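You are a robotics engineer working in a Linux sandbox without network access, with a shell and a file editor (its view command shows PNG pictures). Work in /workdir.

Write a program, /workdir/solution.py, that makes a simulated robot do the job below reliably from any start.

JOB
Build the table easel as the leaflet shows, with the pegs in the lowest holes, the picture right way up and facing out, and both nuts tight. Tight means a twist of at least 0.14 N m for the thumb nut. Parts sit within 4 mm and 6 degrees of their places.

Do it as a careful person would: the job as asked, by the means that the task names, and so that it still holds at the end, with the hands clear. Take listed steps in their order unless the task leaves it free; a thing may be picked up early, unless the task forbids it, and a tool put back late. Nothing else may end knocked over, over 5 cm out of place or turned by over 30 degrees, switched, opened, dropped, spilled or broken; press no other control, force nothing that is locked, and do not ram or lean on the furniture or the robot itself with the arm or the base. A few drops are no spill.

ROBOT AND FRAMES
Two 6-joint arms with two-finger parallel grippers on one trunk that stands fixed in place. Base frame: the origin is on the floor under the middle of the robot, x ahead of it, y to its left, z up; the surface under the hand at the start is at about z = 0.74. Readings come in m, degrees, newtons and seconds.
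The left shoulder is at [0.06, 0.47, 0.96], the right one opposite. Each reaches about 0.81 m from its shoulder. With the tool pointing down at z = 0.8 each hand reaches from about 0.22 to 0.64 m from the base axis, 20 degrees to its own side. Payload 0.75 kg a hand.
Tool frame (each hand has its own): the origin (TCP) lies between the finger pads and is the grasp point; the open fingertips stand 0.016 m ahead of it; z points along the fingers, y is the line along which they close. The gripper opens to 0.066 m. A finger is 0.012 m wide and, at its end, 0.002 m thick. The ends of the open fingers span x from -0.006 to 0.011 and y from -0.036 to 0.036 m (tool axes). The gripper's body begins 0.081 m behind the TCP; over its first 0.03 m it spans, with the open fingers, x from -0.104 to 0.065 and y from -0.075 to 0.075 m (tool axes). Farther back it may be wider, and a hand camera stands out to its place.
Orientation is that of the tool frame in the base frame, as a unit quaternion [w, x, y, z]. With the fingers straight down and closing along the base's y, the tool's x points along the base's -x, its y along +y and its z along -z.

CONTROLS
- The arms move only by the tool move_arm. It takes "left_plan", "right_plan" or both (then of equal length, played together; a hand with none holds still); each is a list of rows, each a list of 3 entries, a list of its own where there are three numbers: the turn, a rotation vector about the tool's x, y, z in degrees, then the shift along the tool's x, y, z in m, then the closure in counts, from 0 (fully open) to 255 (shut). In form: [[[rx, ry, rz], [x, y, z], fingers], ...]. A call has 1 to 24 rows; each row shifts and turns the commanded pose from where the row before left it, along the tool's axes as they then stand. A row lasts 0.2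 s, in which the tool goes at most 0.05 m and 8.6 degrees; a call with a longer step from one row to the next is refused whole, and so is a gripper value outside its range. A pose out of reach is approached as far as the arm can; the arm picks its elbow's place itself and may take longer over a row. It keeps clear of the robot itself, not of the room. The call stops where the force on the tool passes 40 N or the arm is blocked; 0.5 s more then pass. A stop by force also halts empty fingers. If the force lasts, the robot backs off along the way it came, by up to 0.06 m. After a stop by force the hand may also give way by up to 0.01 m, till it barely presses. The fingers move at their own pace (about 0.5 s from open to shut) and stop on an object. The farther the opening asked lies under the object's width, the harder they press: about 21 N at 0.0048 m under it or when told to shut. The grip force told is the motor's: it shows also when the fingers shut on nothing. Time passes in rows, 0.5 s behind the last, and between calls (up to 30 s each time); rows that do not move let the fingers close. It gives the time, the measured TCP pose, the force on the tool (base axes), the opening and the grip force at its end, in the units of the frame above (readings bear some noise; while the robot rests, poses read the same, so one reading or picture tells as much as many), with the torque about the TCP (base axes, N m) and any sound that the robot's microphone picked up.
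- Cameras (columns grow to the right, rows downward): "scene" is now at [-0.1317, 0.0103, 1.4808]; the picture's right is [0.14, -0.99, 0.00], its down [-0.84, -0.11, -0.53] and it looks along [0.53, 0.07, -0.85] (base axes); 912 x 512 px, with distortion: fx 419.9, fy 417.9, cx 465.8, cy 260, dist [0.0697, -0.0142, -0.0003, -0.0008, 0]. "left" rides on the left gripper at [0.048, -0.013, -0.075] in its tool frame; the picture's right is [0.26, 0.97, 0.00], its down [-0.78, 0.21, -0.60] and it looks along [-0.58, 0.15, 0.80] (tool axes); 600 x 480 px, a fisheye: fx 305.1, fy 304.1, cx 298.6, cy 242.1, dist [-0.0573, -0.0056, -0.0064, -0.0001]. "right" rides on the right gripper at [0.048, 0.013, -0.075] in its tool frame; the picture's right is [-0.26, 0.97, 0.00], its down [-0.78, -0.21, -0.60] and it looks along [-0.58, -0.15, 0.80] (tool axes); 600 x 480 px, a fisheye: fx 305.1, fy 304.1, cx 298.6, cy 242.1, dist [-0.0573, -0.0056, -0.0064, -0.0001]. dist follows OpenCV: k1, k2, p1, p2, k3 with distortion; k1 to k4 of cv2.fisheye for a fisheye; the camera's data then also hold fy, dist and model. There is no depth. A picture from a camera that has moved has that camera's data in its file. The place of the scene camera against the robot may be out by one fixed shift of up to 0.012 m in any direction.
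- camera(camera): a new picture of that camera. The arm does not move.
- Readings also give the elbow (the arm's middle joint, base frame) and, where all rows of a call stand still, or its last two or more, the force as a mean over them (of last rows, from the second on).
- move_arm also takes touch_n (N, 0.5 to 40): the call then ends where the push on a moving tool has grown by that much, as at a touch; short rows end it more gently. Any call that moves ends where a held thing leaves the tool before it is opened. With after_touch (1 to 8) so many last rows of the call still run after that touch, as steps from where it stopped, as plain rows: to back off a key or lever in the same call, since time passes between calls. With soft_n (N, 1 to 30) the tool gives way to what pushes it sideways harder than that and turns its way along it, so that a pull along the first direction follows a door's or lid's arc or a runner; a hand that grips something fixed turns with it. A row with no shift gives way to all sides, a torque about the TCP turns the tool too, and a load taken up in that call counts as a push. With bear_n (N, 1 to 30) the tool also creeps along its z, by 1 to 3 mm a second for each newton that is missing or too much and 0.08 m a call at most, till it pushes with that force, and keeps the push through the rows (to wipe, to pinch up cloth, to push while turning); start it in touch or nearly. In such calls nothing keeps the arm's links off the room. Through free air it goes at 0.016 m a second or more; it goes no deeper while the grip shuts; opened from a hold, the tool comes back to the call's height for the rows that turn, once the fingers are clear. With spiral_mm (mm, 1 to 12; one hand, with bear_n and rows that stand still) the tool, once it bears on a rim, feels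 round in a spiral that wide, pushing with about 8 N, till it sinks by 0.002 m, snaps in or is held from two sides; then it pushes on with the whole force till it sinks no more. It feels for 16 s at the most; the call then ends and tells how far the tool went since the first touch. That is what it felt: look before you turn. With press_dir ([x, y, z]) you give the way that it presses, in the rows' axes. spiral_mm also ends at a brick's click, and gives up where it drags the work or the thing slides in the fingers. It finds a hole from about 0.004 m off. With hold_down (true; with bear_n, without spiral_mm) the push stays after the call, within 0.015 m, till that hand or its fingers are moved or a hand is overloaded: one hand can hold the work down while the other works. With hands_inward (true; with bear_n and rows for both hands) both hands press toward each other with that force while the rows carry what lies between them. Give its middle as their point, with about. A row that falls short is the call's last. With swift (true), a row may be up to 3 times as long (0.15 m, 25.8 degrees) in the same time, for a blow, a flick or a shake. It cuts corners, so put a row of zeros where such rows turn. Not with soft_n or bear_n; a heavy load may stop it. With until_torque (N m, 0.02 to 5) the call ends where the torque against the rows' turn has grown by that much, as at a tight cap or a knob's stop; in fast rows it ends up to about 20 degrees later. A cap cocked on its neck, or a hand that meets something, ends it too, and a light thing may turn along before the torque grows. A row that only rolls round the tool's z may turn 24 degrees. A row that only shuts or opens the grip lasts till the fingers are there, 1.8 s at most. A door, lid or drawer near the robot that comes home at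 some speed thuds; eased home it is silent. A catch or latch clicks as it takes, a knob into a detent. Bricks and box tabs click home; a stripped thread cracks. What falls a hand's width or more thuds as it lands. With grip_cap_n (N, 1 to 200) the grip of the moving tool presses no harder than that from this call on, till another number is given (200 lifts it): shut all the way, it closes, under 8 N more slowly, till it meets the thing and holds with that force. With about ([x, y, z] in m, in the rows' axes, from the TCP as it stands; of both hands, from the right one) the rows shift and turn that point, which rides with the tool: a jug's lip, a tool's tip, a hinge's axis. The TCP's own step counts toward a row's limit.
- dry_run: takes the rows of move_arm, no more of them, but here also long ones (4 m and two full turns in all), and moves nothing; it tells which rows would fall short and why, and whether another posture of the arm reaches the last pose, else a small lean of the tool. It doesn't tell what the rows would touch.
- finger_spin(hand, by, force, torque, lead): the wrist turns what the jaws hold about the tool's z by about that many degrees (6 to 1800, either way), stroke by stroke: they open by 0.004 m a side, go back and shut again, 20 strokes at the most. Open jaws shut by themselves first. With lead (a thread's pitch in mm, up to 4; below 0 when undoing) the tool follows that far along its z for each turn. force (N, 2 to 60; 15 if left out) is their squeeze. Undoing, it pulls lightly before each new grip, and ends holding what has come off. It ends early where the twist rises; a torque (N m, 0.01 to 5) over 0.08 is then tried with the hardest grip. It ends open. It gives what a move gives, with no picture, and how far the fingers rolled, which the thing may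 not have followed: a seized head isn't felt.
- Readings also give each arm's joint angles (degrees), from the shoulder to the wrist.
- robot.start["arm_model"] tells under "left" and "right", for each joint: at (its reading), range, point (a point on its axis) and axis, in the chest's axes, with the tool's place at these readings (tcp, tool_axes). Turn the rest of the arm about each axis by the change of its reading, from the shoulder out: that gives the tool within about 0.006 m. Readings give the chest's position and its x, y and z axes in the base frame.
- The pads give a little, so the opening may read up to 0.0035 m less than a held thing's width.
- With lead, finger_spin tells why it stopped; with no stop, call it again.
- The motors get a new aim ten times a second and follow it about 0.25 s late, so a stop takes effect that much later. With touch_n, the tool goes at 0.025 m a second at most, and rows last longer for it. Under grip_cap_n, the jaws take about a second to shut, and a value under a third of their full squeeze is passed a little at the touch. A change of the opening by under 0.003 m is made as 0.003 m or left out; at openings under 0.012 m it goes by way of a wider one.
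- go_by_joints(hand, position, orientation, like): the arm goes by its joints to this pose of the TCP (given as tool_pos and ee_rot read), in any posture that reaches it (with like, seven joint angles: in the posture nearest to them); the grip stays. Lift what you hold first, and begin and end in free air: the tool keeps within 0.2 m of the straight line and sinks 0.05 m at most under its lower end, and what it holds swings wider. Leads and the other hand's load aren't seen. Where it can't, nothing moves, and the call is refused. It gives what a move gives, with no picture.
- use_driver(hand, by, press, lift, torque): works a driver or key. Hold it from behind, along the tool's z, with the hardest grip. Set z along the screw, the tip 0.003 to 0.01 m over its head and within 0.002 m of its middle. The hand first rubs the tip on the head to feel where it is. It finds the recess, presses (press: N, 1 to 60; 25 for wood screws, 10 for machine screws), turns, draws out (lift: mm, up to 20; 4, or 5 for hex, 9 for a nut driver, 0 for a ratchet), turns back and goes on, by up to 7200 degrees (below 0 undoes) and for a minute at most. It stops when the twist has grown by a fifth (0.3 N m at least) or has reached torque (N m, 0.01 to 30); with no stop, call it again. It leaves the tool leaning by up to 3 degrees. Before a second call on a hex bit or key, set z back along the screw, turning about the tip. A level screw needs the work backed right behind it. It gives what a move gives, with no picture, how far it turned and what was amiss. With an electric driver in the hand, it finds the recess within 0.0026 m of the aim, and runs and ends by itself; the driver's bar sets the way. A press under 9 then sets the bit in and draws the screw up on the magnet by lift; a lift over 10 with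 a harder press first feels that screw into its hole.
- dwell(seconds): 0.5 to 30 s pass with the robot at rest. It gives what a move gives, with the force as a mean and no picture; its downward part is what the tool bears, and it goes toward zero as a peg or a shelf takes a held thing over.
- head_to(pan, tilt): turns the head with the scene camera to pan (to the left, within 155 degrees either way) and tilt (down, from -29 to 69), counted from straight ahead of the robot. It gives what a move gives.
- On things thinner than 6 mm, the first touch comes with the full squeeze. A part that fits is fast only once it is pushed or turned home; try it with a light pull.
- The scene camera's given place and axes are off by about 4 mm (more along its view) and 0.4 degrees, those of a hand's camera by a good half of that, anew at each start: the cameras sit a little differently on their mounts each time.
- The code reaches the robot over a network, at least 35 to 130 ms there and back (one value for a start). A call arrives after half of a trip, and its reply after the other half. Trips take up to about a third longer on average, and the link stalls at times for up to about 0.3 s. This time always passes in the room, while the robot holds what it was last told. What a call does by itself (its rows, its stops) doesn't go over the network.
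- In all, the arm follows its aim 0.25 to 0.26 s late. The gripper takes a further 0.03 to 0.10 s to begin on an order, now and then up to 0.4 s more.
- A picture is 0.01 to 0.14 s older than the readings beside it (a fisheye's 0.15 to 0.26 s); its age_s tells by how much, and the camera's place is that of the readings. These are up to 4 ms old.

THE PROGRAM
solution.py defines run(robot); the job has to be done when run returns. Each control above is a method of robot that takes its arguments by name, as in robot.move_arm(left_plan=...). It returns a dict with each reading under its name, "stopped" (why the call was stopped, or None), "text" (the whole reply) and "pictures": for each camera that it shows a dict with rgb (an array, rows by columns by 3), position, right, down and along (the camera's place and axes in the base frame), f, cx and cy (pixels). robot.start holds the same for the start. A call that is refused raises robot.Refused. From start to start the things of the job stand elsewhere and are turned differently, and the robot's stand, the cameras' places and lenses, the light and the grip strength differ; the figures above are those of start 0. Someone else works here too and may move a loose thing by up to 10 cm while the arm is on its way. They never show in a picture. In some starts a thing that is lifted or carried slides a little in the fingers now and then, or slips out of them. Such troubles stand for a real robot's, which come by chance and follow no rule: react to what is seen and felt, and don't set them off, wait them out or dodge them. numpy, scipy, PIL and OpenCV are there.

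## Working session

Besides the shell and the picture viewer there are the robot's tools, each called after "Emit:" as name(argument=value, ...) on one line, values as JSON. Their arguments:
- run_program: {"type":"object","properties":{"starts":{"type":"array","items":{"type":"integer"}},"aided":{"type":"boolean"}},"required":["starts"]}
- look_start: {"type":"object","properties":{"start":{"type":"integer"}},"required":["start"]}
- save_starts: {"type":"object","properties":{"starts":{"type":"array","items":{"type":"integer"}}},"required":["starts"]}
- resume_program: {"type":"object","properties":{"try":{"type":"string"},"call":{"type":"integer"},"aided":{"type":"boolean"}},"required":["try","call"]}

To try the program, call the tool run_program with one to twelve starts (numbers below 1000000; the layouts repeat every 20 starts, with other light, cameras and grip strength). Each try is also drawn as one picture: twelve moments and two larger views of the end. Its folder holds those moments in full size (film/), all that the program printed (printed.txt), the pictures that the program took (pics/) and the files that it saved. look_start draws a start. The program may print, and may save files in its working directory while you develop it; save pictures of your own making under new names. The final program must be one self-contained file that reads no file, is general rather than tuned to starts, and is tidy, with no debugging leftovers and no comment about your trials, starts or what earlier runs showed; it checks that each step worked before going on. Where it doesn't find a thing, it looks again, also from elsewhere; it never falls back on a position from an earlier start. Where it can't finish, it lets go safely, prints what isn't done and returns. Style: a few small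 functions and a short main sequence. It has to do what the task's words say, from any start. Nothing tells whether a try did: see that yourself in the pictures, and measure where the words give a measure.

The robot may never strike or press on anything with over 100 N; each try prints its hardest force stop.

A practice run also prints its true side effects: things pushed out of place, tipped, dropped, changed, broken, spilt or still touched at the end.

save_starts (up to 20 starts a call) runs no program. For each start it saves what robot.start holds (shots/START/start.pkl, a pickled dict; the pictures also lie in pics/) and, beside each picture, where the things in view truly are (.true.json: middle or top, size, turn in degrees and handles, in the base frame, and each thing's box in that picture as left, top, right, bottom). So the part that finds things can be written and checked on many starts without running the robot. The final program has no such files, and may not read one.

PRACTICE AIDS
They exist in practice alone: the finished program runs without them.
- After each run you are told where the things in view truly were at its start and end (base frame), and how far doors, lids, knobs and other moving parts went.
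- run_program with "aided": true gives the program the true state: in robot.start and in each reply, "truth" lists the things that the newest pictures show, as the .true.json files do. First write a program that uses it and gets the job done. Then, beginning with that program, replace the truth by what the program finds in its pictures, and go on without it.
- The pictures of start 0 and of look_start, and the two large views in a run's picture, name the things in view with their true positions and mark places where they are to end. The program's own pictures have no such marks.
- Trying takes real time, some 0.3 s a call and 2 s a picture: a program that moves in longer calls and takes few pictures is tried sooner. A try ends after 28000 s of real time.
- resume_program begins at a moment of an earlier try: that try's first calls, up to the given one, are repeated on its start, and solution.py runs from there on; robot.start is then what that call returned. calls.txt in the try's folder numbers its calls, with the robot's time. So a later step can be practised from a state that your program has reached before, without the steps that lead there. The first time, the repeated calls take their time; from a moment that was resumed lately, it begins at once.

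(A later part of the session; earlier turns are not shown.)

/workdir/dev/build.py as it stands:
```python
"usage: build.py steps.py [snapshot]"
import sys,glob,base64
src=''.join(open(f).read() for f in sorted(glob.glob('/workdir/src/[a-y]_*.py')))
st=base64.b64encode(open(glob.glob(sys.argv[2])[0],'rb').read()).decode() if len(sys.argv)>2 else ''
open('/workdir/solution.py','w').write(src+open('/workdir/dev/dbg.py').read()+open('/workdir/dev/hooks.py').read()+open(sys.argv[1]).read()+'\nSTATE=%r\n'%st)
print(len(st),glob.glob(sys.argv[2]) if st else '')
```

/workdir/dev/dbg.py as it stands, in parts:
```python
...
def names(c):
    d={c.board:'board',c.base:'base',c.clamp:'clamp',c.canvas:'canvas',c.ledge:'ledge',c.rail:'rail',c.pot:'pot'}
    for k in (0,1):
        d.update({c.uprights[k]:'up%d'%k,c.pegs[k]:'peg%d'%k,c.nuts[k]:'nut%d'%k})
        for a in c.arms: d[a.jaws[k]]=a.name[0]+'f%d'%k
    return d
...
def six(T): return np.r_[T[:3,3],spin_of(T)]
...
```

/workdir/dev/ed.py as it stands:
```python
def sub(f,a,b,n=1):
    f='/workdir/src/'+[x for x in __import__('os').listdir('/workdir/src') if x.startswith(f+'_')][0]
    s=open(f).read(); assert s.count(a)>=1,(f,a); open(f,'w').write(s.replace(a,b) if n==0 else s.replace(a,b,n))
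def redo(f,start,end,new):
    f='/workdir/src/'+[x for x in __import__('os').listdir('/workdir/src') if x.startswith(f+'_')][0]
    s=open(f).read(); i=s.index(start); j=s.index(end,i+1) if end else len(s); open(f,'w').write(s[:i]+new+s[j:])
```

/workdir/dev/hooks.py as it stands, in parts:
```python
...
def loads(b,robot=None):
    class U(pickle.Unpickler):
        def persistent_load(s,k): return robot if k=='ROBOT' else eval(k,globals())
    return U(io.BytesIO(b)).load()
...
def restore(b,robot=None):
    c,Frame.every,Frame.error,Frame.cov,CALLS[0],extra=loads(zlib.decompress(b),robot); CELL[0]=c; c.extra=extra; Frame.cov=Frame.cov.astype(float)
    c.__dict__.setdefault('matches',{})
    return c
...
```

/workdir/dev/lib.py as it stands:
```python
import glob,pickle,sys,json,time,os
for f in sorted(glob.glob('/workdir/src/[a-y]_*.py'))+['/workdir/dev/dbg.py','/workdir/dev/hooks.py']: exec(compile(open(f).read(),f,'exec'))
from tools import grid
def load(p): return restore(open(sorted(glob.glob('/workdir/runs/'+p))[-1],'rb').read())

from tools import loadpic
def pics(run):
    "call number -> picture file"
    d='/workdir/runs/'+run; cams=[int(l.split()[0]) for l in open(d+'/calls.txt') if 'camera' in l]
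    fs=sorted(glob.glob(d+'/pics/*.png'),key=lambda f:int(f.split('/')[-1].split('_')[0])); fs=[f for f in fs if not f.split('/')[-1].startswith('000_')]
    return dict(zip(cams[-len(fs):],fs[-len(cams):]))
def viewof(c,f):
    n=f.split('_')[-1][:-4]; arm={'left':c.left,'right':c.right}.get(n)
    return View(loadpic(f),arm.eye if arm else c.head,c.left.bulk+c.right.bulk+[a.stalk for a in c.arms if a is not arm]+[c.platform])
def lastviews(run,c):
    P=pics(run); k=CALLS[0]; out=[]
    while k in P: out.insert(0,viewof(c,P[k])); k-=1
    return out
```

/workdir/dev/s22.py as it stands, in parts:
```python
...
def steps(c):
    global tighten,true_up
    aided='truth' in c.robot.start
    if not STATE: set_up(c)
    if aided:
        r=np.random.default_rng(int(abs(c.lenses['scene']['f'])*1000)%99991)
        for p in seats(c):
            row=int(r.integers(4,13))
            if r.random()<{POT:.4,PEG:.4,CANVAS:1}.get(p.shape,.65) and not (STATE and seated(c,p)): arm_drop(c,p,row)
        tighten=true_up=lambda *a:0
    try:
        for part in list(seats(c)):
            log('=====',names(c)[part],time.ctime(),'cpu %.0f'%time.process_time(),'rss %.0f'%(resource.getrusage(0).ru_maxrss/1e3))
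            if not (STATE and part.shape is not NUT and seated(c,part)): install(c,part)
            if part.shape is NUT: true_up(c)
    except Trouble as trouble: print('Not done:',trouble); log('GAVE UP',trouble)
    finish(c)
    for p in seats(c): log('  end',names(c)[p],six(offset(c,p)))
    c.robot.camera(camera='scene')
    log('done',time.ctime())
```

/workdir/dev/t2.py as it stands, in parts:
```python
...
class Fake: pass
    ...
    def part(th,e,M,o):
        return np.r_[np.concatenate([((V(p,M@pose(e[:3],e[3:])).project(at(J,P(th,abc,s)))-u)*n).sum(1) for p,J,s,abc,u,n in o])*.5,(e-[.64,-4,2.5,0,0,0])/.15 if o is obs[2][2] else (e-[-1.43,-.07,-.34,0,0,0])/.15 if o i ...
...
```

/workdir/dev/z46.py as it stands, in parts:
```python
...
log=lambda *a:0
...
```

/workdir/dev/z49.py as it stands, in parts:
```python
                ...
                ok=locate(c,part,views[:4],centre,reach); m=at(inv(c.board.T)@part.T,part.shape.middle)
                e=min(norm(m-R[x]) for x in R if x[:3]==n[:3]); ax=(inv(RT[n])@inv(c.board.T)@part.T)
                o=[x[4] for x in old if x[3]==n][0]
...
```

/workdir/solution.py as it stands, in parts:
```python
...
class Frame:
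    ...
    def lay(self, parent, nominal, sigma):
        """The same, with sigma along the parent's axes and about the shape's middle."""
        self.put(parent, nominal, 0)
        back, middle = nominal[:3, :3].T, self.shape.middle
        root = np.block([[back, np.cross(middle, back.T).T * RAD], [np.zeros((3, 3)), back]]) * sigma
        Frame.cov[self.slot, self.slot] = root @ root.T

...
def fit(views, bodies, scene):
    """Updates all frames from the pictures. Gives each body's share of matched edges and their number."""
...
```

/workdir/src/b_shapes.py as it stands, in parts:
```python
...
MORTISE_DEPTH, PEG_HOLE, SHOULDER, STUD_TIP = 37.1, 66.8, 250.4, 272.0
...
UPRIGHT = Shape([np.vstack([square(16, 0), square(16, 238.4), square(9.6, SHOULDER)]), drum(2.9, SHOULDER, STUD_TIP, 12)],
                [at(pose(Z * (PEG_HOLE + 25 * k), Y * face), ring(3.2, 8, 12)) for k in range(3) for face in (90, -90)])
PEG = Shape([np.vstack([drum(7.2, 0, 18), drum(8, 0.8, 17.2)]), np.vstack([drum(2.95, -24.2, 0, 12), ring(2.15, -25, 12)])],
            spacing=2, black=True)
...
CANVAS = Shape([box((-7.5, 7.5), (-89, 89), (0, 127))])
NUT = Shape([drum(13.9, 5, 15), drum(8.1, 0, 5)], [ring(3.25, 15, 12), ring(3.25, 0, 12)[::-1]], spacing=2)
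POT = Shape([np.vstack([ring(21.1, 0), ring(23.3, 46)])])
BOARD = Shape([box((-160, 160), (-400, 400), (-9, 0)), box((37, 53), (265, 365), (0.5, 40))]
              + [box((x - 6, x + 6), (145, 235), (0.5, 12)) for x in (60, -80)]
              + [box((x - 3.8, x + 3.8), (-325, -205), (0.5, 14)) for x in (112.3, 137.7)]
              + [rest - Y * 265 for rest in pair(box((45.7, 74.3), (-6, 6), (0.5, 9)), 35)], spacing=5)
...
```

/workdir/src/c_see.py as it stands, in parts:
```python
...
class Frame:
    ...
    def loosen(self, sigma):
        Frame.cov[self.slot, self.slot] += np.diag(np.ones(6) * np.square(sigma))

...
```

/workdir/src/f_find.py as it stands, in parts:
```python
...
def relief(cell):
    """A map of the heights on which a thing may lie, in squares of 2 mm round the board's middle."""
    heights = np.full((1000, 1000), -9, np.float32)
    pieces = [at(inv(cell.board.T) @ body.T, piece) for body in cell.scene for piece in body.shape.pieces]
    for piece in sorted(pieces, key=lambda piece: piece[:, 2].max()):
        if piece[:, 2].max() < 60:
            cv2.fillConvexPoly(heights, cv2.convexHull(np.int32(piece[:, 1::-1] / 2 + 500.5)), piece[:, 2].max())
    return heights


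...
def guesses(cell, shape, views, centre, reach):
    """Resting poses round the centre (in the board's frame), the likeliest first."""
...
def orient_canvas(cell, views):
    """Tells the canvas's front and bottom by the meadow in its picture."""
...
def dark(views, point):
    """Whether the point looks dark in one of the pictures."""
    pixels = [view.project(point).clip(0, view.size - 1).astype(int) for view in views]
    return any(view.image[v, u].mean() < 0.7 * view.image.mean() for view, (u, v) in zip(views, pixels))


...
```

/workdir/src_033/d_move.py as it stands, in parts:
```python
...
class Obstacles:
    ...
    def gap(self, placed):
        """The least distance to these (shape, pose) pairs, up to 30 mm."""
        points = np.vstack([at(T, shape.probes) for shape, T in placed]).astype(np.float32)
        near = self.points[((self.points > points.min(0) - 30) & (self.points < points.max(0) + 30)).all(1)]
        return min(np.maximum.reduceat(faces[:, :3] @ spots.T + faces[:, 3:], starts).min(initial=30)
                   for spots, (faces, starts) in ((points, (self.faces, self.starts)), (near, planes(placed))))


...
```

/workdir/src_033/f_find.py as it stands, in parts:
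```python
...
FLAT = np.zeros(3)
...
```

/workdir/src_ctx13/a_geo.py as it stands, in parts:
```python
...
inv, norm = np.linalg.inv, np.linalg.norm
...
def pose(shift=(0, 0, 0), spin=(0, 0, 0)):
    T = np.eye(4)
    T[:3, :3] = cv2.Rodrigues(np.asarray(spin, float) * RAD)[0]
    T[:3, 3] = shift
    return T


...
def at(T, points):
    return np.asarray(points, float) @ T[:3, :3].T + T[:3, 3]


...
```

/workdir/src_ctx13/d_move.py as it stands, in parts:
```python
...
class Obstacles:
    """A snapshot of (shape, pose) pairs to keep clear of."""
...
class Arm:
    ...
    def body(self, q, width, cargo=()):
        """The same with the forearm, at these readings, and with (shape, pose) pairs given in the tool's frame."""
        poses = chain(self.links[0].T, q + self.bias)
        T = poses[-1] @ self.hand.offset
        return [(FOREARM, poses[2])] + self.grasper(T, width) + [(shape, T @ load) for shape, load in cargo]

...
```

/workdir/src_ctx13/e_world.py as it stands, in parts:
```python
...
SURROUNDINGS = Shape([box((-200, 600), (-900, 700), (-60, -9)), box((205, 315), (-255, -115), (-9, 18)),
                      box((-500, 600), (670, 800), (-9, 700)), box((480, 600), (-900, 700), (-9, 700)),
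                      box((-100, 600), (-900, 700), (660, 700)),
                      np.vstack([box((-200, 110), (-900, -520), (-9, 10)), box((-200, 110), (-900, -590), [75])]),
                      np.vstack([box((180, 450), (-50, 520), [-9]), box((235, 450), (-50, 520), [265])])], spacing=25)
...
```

```bash
cd /workdir/dev; export OMP_NUM_THREADS=1; grep locate ../runs/032_start36/log.txt | head -3;  grep locate ../runs/032_start26/log.txt | head -4; python - <<'E'
from ed import *
sub('f',"if piece[:, 2].max() < 60:","if piece[:, 2].max() < 60 and piece[:, 2].min() < 15:")
E
sed -i "s/^                e=min(norm/                if os.environ.get('V') and not ok: [print(*a) for a in LAST[::2]]\n                e=min(norm/" z49.py; (V=1 python z49.py 032_start36 > o1.txt & V=1 python z49.py 032_start26 > o2.txt; wait); cat o1.txt o2.txt | cut -c1-150
```

```text
[38 85s] locate pot 0.77 [ 67.91 384.9    0.36   0.32  -0.42  -2.3 ]
[38 85s] locate nut0 0.82 [-120.84  275.2    -0.51    0.62   -0.79   -0.71]
[38 85s] locate nut1 0.77 [  5.26 376.06   0.1   -0.3    0.19   0.66]
[33 63s] locate pot 0.66 [-137.16  292.18   25.51   -7.83   90.68   -3.33]
[44 90s] locate pot 0.7 [-115.49  288.81   -0.57   -2.12   -1.45    1.13]
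[44 90s] locate nut0 0.79 [-139.98  393.89    0.63   -0.42   -0.28    0.02]
[44 90s] locate nut1 0.68 [-54.05 291.08   1.85   0.18   0.09   0.03]
032_start36 47s pot 0.76/0.77 ERR 5 | nut0 0.83/0.82 ERR 4 | nut1 0.83/0.77 ERR 5 | ledge 0.89/0.89 | rail 0.73/0.74
   m 0.61 [-115.  291.   23.    1.   -1.   -7.] [-115.  290.   23.    0.    0.    0.] 0
   m 0.28 [-114.  289.   22.  -11.   86.   11.] [-115.  290.   22.  -11.   87.   11.] 0
   m 0.26 [ -74.  285.   22. -119.    9.  126.] [ -75.  285.   22. -118.   12.  124.] 0
   m 0.26 [-115.  292.   22.   -9.   86.    9.] [-115.  305.   22.    0.   87.    0.] 0
   m 0.29 [-115.  290.   22.  115.   18. -120.] [-115.  290.   22.  115.   17. -121.] 0
   m 0.25 [-116.  289.   22.  -14.   87.   14.] [-116.  285.   22.  -21.   85.   22.] 0
   m 0.25 [ -77.  275.   22. -107.   27.  115.] [ -75.  275.   22. -110.   25.  116.] 0
   m 0.25 [ -43.  278.   22. -114.   18.  121.] [ -40.  281.   22. -118.   12.  124.] 0
   m 0.25 [-113.  290.   22.  118.   13. -123.] [-115.  295.   22.  122.    3. -129.] 0
   m 0.27 [-118.  272.   23. -119.    9.  126.] [-121.  280.   22. -118.   12.  124.] 0
   m 0.27 [ -75.  274.   22. -106.   30.  112.] [ -80.  270.   22. -101.   36.  107.] 0
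   m 0.26 [-120.  279.   22. -116.   15.  122.] [-120.  285.   22. -110.   25.  116.] 0
locate pot 0.61 [ -97.71  273.04   20.07 -115.09   24.03  118.21]
   m 0.33 [-135.  312.   14.    0.   90.   -0.] [-135.  315.   14.    0.   90.    0.] 0
   m 0.22 [-121.  265.   13.  115.   23. -115.] [-120.  265.   14.  116.   21. -116.] 0
   m 0.34 [ 90. 395.  14. -72.  71.  68.] [ 79. 400.  14. -77.  64.  77.] 0
   m 0.28 [-131.  320.   13.   32.   85.  -32.] [-130.  320.   14.   31.   86.  -31.] 0
   m 0.35 [ 87. 402.  14.  67.  69. -69.] [ 75. 400.  14.  62.  74. -62.] 0
   m 0.26 [-122.  263.   14.    4.   90.   -4.] [-125.  265.   14.    0.   90.    0.] 0
   m 0.36 [-141.  395.   14.  127.    1. -127.] [-140.  395.   14. -127.    0.  127.] 0
   m 0.28 [-131.  311.   14. -128.    1.  126.] [-130.  315.   14. -127.    0.  127.] 0
   m 0.37 [ 49. 402.  14.  66.  69. -68.] [ 55. 400.  14.  62.  74. -62.] 0
   m 0.30 [-132.  292.   13.  119.   16. -119.] [-130.  285.   14.  116.   21. -116.] 0
   m 0.33 [ 66. 411.  13. -67.  71.  66.] [ 66. 400.  14. -62.  74.  62.] 0
   m 0.25 [-106.  283.   14.   31.   86.  -31.] [-105.  285.   14.   31.   86.  -31.] 0
locate nut1 0.37 [-110.78  289.68   13.78   31.3    85.99  -31.3 ]
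032_start26 49s pot MISS 0.61/0.66 | nut0 0.66/0.79 | nut1 MISS 0.37/0.68 | ledge 0.77/0.76 | rail 0.89/0.89 ERR 3
```

```bash
cd /workdir; cat src/j_nut.py; sed -n '/^RESTS/,/^def meadow/p' src/f_find.py; sed -n '/^def locate/,/^def seek/p' src/f_find.py
```

```text
# ---------------------------------------------------------------- tightening

TWISTS = pinches([Z * 12], Y, -Z, range(24, 73, 6), 27.5, 5.5)
NOTCH, TIGHT = 7.5, 0.2


def widest_swing(cell, nut):
    """The arm that can best swing round the nut, and its tool poses in the nut's frame, clockwise."""
    obstacles, swings = cell.obstacles(None, nut), []

    def free(arm, T):
        postures = [arm.solve(nut.T @ pose(Z * height) @ T) for height in (4, -7)]
        return all(q is not None and slack(q) > 4.5 for q in postures) and obstacles.gap(arm.body(postures[1], 42)[:3]) > 8

    for arm, grasp in product(cell.arms, TWISTS):
        flagged = [(free(arm, T), T) for T in (turn(-Z * angle) @ grasp.T for angle in np.arange(0, 360, NOTCH))]
        swings += [(arm, [T for _, T in run][:21]) for ok, run in groupby(flagged * 2, key=lambda f: f[0]) if ok]
    arm, swing = max(swings, key=lambda s: (len(s[1]) - 1) * -s[1][0][2, 2], default=(None, []))
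    if len(swing) < 4:
        raise Trouble("there is no room to turn it")
    return arm, swing


def regrip(cell, arm, nut, swing, force):
    """Swings the open hand back and grips the nut."""
    nearest = np.argmin([norm(spin_of(inv(nut.T @ T) @ arm.hand.T)) for T in swing])
    arm.follow([nut.T @ T for T in swing[nearest::-1]])
    stir(cell, [arm], nut, PLAY[NUT])
    arm.settle(nut.T @ swing[0], PAD, 1.2, 12)
    log('regrip',force,'err',(inv(nut.T)@arm.hand.T@inv(swing[0]))[:3,3],'h %.2f'%offset(cell,nut)[2,3],'base',six(inv(cell.board.T)@cell.base.T)[[0,1,5]])
    arm.rest()
    arm.grip(0, force)
    if not 22 < arm.width < 30:
        raise Trouble("the fingers missed it")


def twist(cell, arm, nut):
    """The torque about the nut's axis, from the mean of some readings of the last joint's."""
    axis, torque = chain(arm.mount, arm.q)[-1][:3, 2], np.array(arm.torque)
    for _ in range(3):
        cell.note(cell.robot.dwell(seconds=0.5))
        torque += arm.torque
    return torque @ axis / 4 / (nut.T[:3, 2] @ axis)


def stroke(cell, arm, nut, swing, hard):
    """Turns the nut, bearing down a little, till the swing ends or the nut resists. Gives how surely it resisted early on:
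    2 if its corners forced the jaws open or the easel turned with it, 1 if the wrist lagged under the twist."""
    regrip(cell, arm, nut, swing, 200 if hard else 8)
    poses = [nut.T @ pose(-Z * min(1, k / 2)) @ T for k, T in enumerate(swing)][1:]
    pace, narrowest = 2 if hard else 7, arm.width
    for first in range(0, len(poses), pace):
        stretch = poses[first:first + pace]
        arm.follow(stretch)
        lag, narrowest = spin_of(inv(arm.hand.T) @ stretch[-1])[2], min(narrowest, arm.width)
        astray = norm(np.cross(at(arm.hand.T, PAD) - at(stretch[-1], PAD), nut.T[:3, 2])) > 3.3
        felt = twist(cell, arm, nut) if hard and lag > 0.7 else 0
        resistance = 2 if arm.width > narrowest + 0.6 or (astray and lag > 0.5) else int(felt > TIGHT)
        log('  felt %.2f'%felt,'w %.1f'%arm.width,'lag %.2f'%lag,'d %.1f'%norm(np.cross(at(arm.hand.T,PAD)-at(stretch[-1],PAD),nut.T[:3,2])),'r',resistance)
        if resistance or astray:
            break
    log('stroke',hard,'deg',NOTCH*min(first+pace,len(poses)),resistance)
    arm.rest()
    arm.grip(42)
    return resistance * (first * NOTCH < 60)


def tighten(cell, nut):
    """Runs a nut down with a light grip, then goes on with the hardest till it resists fresh grips again and again."""
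    arm, swing = widest_swing(cell, nut)
    sweep, sureness = NOTCH * (len(swing) - 1), 0
    log('swing',arm.name,sweep,'lean %.0f'%(np.arccos(-swing[0][2,2])/RAD))
    cell.park(cell.other(arm))
    arm.grip(42)
    arm.travel(arm.posture(nut.T @ swing[0] @ pose(-Z * 25)))
    stir(cell, [arm], nut, PLAY[NUT])
    arm.settle(nut.T @ swing[0], PAD, 2)
    for _ in range(int(480 * offset(cell, nut)[2, 3] / sweep)):
        if offset(cell, nut)[2, 3] > 1.3:
            stroke(cell, arm, nut, swing, False)
    snap(cell,'seated',(swing,))
    for _ in range(int(1200 / sweep) + 8):
        resistance = stroke(cell, arm, nut, swing, True)
        sureness = sureness + resistance if resistance else 0
        if sureness >= 3 and offset(cell, nut)[2, 3] < 2:
            return withdraw(arm, 0)
    raise Trouble("it does not get tight")


# ---------------------------------------------------------------- truing up

RUN_UP, BACK = 14, pose(-Z * 20)


def pusher(arm, obstacles, frame, spot, way):
    """How much room shut fingertips have at best to push along way at a spot of this frame, and the tool's pose there."""
    trunk = Obstacles([(PLATFORM, arm.cell.platform.T)])

    def room(T):
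        skew, start = abs(T[:3, 0] @ way), frame @ pose(-way * RUN_UP) @ T
        postures = [arm.solve(P) for P in (start @ BACK, start, frame @ T) if T[:3, 2] @ way > 0.6 and skew < 0.45]
        if not postures or any(q is None for q in postures):
            return -99
        *far, near = (arm.body(q, 0) for q in postures)
        return min(obstacles.gap(near) + 2.5, obstacles.gap(near[:3] + far[0]) / 2.5, trunk.gap(far[0] + far[1]) / 2 - 6,
                   *(slack(q) / 2 for q in postures), 6 - 6 * skew)

    poses = [aimed(spot, rng.normal(way, 0.5), rng.normal(size=3)) @ pose(X * rng.uniform(-3, 3) - PAD) for _ in range(1500)]
    for spread in (8, 4, 2):
        best = sorted(poses, key=room)[-5:]
        poses = best + [pose(spot, rng.normal(0, spread, 3)) @ pose(-np.array(spot)) @ T for T in best * 20]
    return max(((room(T), T) for T in poses), key=lambda option: option[0])


def advance(cell, arm, tool, distances):
    """Brings shut fingertips to the tool poses for these distances, with a look at the easel before each."""
    arm.grip(0)
    arm.travel(arm.posture(tool(-RUN_UP) @ BACK))
    for distance in distances:
        stir(cell, [arm], cell.ledge, PLAY[LEDGE])
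        arm.settle(tool(distance), PAD, 1, 3)
        log('  advance',arm.name,distance,at(inv(tool(distance))@arm.hand.T,PAD)-PAD,'base',six(inv(cell.board.T)@cell.base.T)[[0,1,5]])


def steady(cell, arm, swept):
    """Holds the base down by a runner, clear of what the other hand will sweep."""
    obstacles = cell.obstacles(None, also=swept)
    room, T = max((pusher(arm, obstacles, cell.base.T, (x, 100 * arm.side, 37), -Z) for x in (-20, -45)), key=lambda o: o[0])
    log('steady',arm.name,room)
    if room < 0.5:
        raise Trouble("the base cannot be held")
    advance(cell, arm, lambda distance: cell.base.T @ pose(-Z * distance) @ T, (-RUN_UP, 4))
    arm.nudge(cell.base.T @ pose(-Z * 8) @ T, PAD)
    arm.press(arm.hand.T, -Z, 12)
    log('  pressed',at(inv(cell.base.T)@arm.hand.T,PAD),cell.robot.last[arm.name+'_contact_force'])


def shove(cell, part, spot, way, beyond):
    """Pushes a part along way, ever harder, till so far beyond where this spot of it belongs. The other hand holds the base."""
    seat, obstacles = seats(cell)[part], cell.obstacles(None, part)
    room, T, arm = max(((*pusher(arm, obstacles, seat.pose(0), spot, way), arm) for arm in cell.arms), key=lambda o: o[0])
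    log('shove',names(cell)[part],room,arm.name,T is not None and (T[:3,2],T[:3,0]))
    if room < 0.5:
        raise Trouble("there is no room to push")

    def tool(distance):
        return seat.pose(0) @ pose(way * distance) @ T

    cell.park(arm)
    steady(cell, cell.other(arm), [p for P in (tool(-RUN_UP) @ BACK, tool(0)) for p in arm.body(arm.posture(P), 0)])
    advance(cell, arm, tool, (-RUN_UP, -RUN_UP))
    reached, depth, miss = -RUN_UP, 0, FLAT
    while reached < beyond and depth < 16 and norm(np.cross(miss, way)) < 6:
        arm.press(tool(min(reached + 4, beyond + 1.5)), seat.pose(0)[:3, :3] @ way, depth)
        miss = at(inv(seat.pose(0)) @ arm.hand.T, PAD) - at(T, PAD)
        reached, depth = miss @ way, depth + 2 * (miss @ way < reached + 1)
        log('  reached %.1f depth %d'%(reached,depth),miss,cell.robot.last[arm.name+'_contact_force'])
    arm.follow([tool(max(min(reached, 0) - 5, -RUN_UP)), tool(-RUN_UP), tool(-RUN_UP) @ BACK])
    withdraw(cell.other(arm), 0)


def gauge(cell, peg):
    """How far a peg stands out of its hole, which shows only from its side. Unseen, it counts as far out."""
    arm, axis = cell.arms[peg is cell.pegs[0]], peg.T[:3, 2]
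    arm.grip(OPEN)
    for height in (4, 1, 10):
        guess = inv(peg.parent.T) @ seats(cell)[peg].pose(height) @ turn(-Y * 3)
        peg.put(peg.parent, guess, 0)
        choice = cell.viewpoints(arm, at(peg.T, Z * 9), (100, 220), cell.obstacles(arm), 21, 40, cell.base.T[:3, 1] * arm.side)
        ranked = sorted(choice, key=lambda c: -len(c[1].edges([peg], cell.scene).get(peg, ())) / norm(c[1].T[:3, 3] - peg.T[:3, 3]) ** 0.5
                        * (1 - abs(unit(c[1].T[:3, 3] - peg.T[:3, 3]) @ axis)))
        arm.visit([q for q, _ in ranked])
        with suppress(Trouble):
            share = stir(cell, [arm], peg, (0.3, 0.3, 5, 0.5, 0.5, 0))
            x, y, out = offset(cell, peg)[:3, 3]
            log('gauge',names(cell)[peg],len(choice),offset(cell,peg)[:3,3],len(cell.views[0].edges([peg],cell.scene).get(peg,())))
            if share > 0.65 and np.hypot(x, y) < 3.5 and out > -2:
                return out
    peg.put(peg.parent, guess, 0)
    return height


def misplaced(cell, tolerance):
    """The pushes that the pegs and the canvas need; they creep when the easel is rocked."""
    pushes = [(peg, (-2.5, 0, 18), -Z, 1.5) for peg in cell.pegs if gauge(cell, peg) > tolerance]
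    behold(cell, [[cell.canvas], [cell.ledge]], at(cell.canvas.T, Z * 30), 130)
    stir(cell, cell.arms, cell.canvas, SHIFTED)
    aside = offset(cell, cell.canvas)[1, 3]
    log('canvas',six(offset(cell,cell.canvas)),'meadow',meadow(cell,cell.views,cell.canvas.T))
    return pushes + [(cell.canvas, (0, 89 * np.sign(aside), 35), -Y * np.sign(aside), -1)] * int(abs(aside) > tolerance)
RESTS = {LEDGE: (FLAT, Y * 169, -Y * 90), CLAMP: (Y * 7, Y * 180, -Y * 90), RAIL: (FLAT, Y * 90), CANVAS: (FLAT, Y * 90),
         POT: (FLAT, Y * 87), PEG: (Y * 78.4, X * 180), NUT: (FLAT, X * 180, Y * 90), UPRIGHT: (Y * 90, np.full(3, 69.28))}


def relief(cell):
    """A map of the heights on which a thing may lie, in squares of 2 mm round the board's middle."""
    heights = np.full((1000, 1000), -9, np.float32)
    pieces = [at(inv(cell.board.T) @ body.T, piece) for body in cell.scene for piece in body.shape.pieces]
    for piece in sorted(pieces, key=lambda piece: piece[:, 2].max()):
        if piece[:, 2].max() < 60 and piece[:, 2].min() < 15:
            cv2.fillConvexPoly(heights, cv2.convexHull(np.int32(piece[:, 1::-1] / 2 + 500.5)), piece[:, 2].max())
    return heights


def resting(heights, points, yaw, spots):
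    """The poses in which these points, turned by yaw, lie on the relief with their origin lowest over each spot."""
    u, v = np.int32((at(turn(Z * yaw), points)[:, :2] + spots[:, None]) / 2 + 500.5).clip(0, 999).transpose(2, 0, 1)
    needs, slopes, each = np.float32(heights[u, v] - points[:, 2]), np.zeros((len(spots), 2), np.float32), np.arange(len(spots))
    for step in 0.16 / 2 ** np.arange(5):
        options = slopes[:, None] + np.float32(list(product((0, step, -step), repeat=2)))
        levels = (needs[:, None] - options @ np.float32(points[:, :2].T)).max(2)
        best = each, (levels + 8 * norm(options, axis=2)).argmin(1)
        slopes = options[best]
    poses = np.tile(np.eye(4), (len(spots), 1, 1))
    poses[:, :3, :3] = turn(Z * yaw)[:3, :3] @ Rotation.from_rotvec(np.arctan(slopes) @ [-Y, X]).as_matrix()
    poses[:, :3, 3] = np.c_[spots, levels[best]]
    return poses


def guesses(cell, shape, views, centre, reach):
    """Resting poses round the centre (in the board's frame), the likeliest first."""
    board, heights, found, length = cell.board.T, relief(cell), [], np.ptp(shape.corners, axis=0).max()
    steps = np.arange(-reach, reach + 1, 5 if length < 100 else 6)
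    spots = rng.normal(list(product(steps, steps)), length / 100) + centre[:2]
    spots = spots[[all((solid @ (x, y, 30, 1)).max() > 0 for solid in SURROUNDINGS.solids) for x, y in spots]]
    maps = [(view.ridges[2] + view.ridges[3.5] * 0.4 * (length > 100)) * view.novelty(cell.scene) for view in views]
    for spin, lift in product(RESTS[shape], (0, 15) if shape is CANVAS else [0]):
        rest, round_ = turn(spin) @ pose(-shape.middle), shape in (POT, NUT, PEG) and not spin[1]
        points = at(rest, shape.probes)
        lowest = points[rng.permutation(np.flatnonzero(points[:, 2] < 0))[:130]]
        for yaw in [0] if round_ else np.arange(0, 360, min(20, 650 / length)):
            poses, score = resting(heights.clip(lift - 9), lowest, yaw, spots) @ rest, 0
            for view, ridges in zip(views, maps):
                k = np.flatnonzero(shape.outline(at(inv(board @ pose((*centre[:2], 0), Z * yaw) @ rest), view.T[:3, 3])))
                k = k[np.linspace(0, len(k) - 1, 40).astype(int)]
                pixels, ahead = (view.project(np.c_[p, np.ones(40)] @ (board @ poses)[:, :3].transpose(0, 2, 1))
                                 for p in (shape.points[k], shape.points[k] + shape.along[k]))
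                score += view.edge_strength(pixels, (ahead - pixels)[..., ::-1] * (1, -1), ridges).mean(1)
            found += [(score[k], poses[k]) for k in np.argsort(-score)[:40 if round_ else 3]]
    return [T for _, T in sorted(found, key=lambda f: -f[0])]


def meadow(cell, views, T):
def locate(cell, part, views, centre, reach):
    """Tries to make out a part round the centre, as it would rest or else tilted, and puts it in the scene.
    An upright's long edges match however it is turned or shifted, so all its ways are compared."""
    shape, tried, board = part.shape, [], Obstacles([(BOARD, cell.board.T)])
    tilt = 14 if shape in (POT, NUT, PEG) else 7 if shape is CANVAS else 3

    def match(T, sigma, doubt=0, along=0):
        part.lay(cell.board, T, sigma)
        part.loosen((0, 0, along, 0, 0, along / 3))
        share, count = fit(views, [part], cell.scene + [part])[part]
        score = share * count / (count + 25) - doubt + 0.1 * min(0, board.gap([(shape, part.T)]) + 2)
        log('   m %.2f'%score,six(inv(cell.board.T)@part.T@pose(shape.middle)).round(),six(T@pose(shape.middle)).round(),along)
        return score, inv(cell.board.T) @ part.T, np.minimum(sigma, (1.5,) * 3 + (3, 3, 1))

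    for T in guesses(cell, shape, views, centre, reach):
        if len(tried) == 12:
            break
        if shape.black and not dark(views, at(cell.board.T @ T, Z * 9)):
            continue
        if shape is UPRIGHT:
            alike = any(norm(at(inv(old) @ T, [FLAT, Z * SHOULDER])[:, :2], axis=1).max() < 8 for old in tried)
        else:
            alike = any(norm(at(T, shape.corners) - at(old, shape.corners), axis=1).max() < 12 for old in tried)
        taken = any(norm(at(other.T, other.shape.middle) - at(cell.board.T @ T, shape.middle)) < 18 for other in cell.scene[1:])
        if not alike and not taken:
            tried.append(T)
    matches = [match(T, *how) for T in tried for how in (((4, 4, 0.5, 0.5, 0.5, 3), 0), ((4, 4, 4, tilt, tilt, 3), 0.06))]
    score, T, sigma = max(matches, key=lambda m: m[0], default=(0, None, None))
    if shape is UPRIGHT and tried:
        flips = pose(), pose(Z * SHOULDER, X * 180)
        ways = [T @ flip @ pose(Z * shift, Z * roll) for flip, shift, roll in product(flips, (-25, 0, 25), (0, 90))]
        score, T, sigma = max((match(way, (1, 1, 1, 0.5, 0.5, 0.5), along=10) for way in ways), key=lambda m: m[0])
    if score > {PEG: 0.58, UPRIGHT: 0.7}.get(shape, 0.66):
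        part.lay(cell.board, T, sigma)
        fit(views, [part], cell.scene + [part])
        cell.scene.append(part)
        if part is cell.canvas:
            orient_canvas(cell, views)
    log('locate',names(cell)[part],round(score,2),six(inv(cell.board.T)@part.T))
    return part in cell.scene


def seek(cell, part, centre, reach):
```

```bash
cd /workdir/dev; export OMP_NUM_THREADS=1; python - <<'E'
from ed import *
redo('f',"def locate","def seek",'''def candidates(cell, shape, views, centre, reach):
    """The best dozen of guesses that differ from each other and from the known things."""
    chosen, middles = [], np.array([at(inv(cell.board.T) @ body.T, body.shape.middle) for body in cell.scene[1:]])
    marks, weights = ([FLAT, Z * SHOULDER], (1.5, 1.5, 0)) if shape is UPRIGHT else (shape.corners, 1)
    for T in guesses(cell, shape, views, centre, reach):
        alike = any(norm((at(inv(old) @ T, marks) - marks) * weights, axis=1).max() < 12 for old in chosen)
        taken = norm(middles - at(T, shape.middle), axis=1).min() < 18
        if not alike and not taken and (not shape.black or dark(views, at(cell.board.T @ T, Z * 9))):
            chosen.append(T)
        if len(chosen) == 12:
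            break
    return chosen


def locate(cell, part, views, centre, reach):
    """Tries to make out a part round the centre, as it would rest or else tilted, and puts it in the scene.
    An upright's long edges match however it is turned or shifted, so all its ways are compared."""
    shape, board = part.shape, Obstacles([(BOARD, cell.board.T)])
    tilt = 14 if shape in (POT, NUT, PEG) else 7 if shape is CANVAS else 3

    def match(T, sigma, doubt=0, along=0):
        part.lay(cell.board, T, sigma)
        part.loosen((0, 0, along, 0, 0, along / 3))
        share, count = fit(views, [part], cell.scene + [part])[part]
        score = share * count / (count + 25) - doubt + 0.1 * min(0, board.gap([(shape, part.T)]) + 2)
        return score, inv(cell.board.T) @ part.T, np.minimum(sigma, (1.5,) * 3 + (3, 3, 1))

    matches = [match(T, *how) for T in candidates(cell, shape, views, centre, reach)
               for how in (((4, 4, 0.5, 0.5, 0.5, 3), 0), ((4, 4, 4, tilt, tilt, 3), 0.06))]
    score, T, sigma = max(matches, key=lambda m: m[0], default=(0, None, None))
    if shape is UPRIGHT and matches:
        flips = pose(), pose(Z * SHOULDER, X * 180)
        ways = [T @ flip @ pose(Z * shift, Z * roll) for flip, shift, roll in product(flips, (-25, 0, 25), (0, 90))]
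        score, T, sigma = max((match(way, (1, 1, 1, 0.5, 0.5, 0.5), along=10) for way in ways), key=lambda m: m[0])
    if score > {PEG: 0.58, UPRIGHT: 0.7}.get(shape, 0.66):
        part.lay(cell.board, T, sigma)
        fit(views, [part], cell.scene + [part])
        cell.scene.append(part)
        if part is cell.canvas:
            orient_canvas(cell, views)
    log('locate',names(cell)[part],round(score,2),six(inv(cell.board.T)@part.T))
    return part in cell.scene


''')
sub('f',"""    spots = spots[[all((solid @ (x, y, 30, 1)).max() > 0 for solid in SURROUNDINGS.solids) for x, y in spots]]
""","""    spots = spots[[all((solid @ (x, y, 30, 1)).max() > 0 for solid in SURROUNDINGS.solids) for x, y in spots]]
""")
E
python - <<'E'
from lib import *
run,name,out,centre,truth=pickle.load(open('bench/039_42_up1_268.pkl','rb'))
pic,fixed,state=out[0]; c=restore(state); v=viewof(c,pic); v.fixed=loads(fixed)
print(locate(c,c.uprights[1],[v],np.array([330,200,0.]),40))
E
python z46.py 42_up1,52_up0,52_peg,41_pot
```

```text
[284 0s] locate up1 0 [111.56  68.18  95.7  -87.55  19.39  70.92]
False
039_41_pot_94 5s FOUND 0.68 [ 3.  6. -1.]
039_42_up1_268 21s FOUND 0.90 [-2.  1. -1.]
039_52_peg0_423 5s FOUND 0.64 [2. 3. 2.]
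039_52_up0_197 21s FOUND 0.93 [ 1.  5. -1.]
```

```bash
cd /workdir/dev; sed -i 's/CANVAS:1}/CANVAS:.45}/' s22.py; python build.py s22.py
```

```text
0 
```

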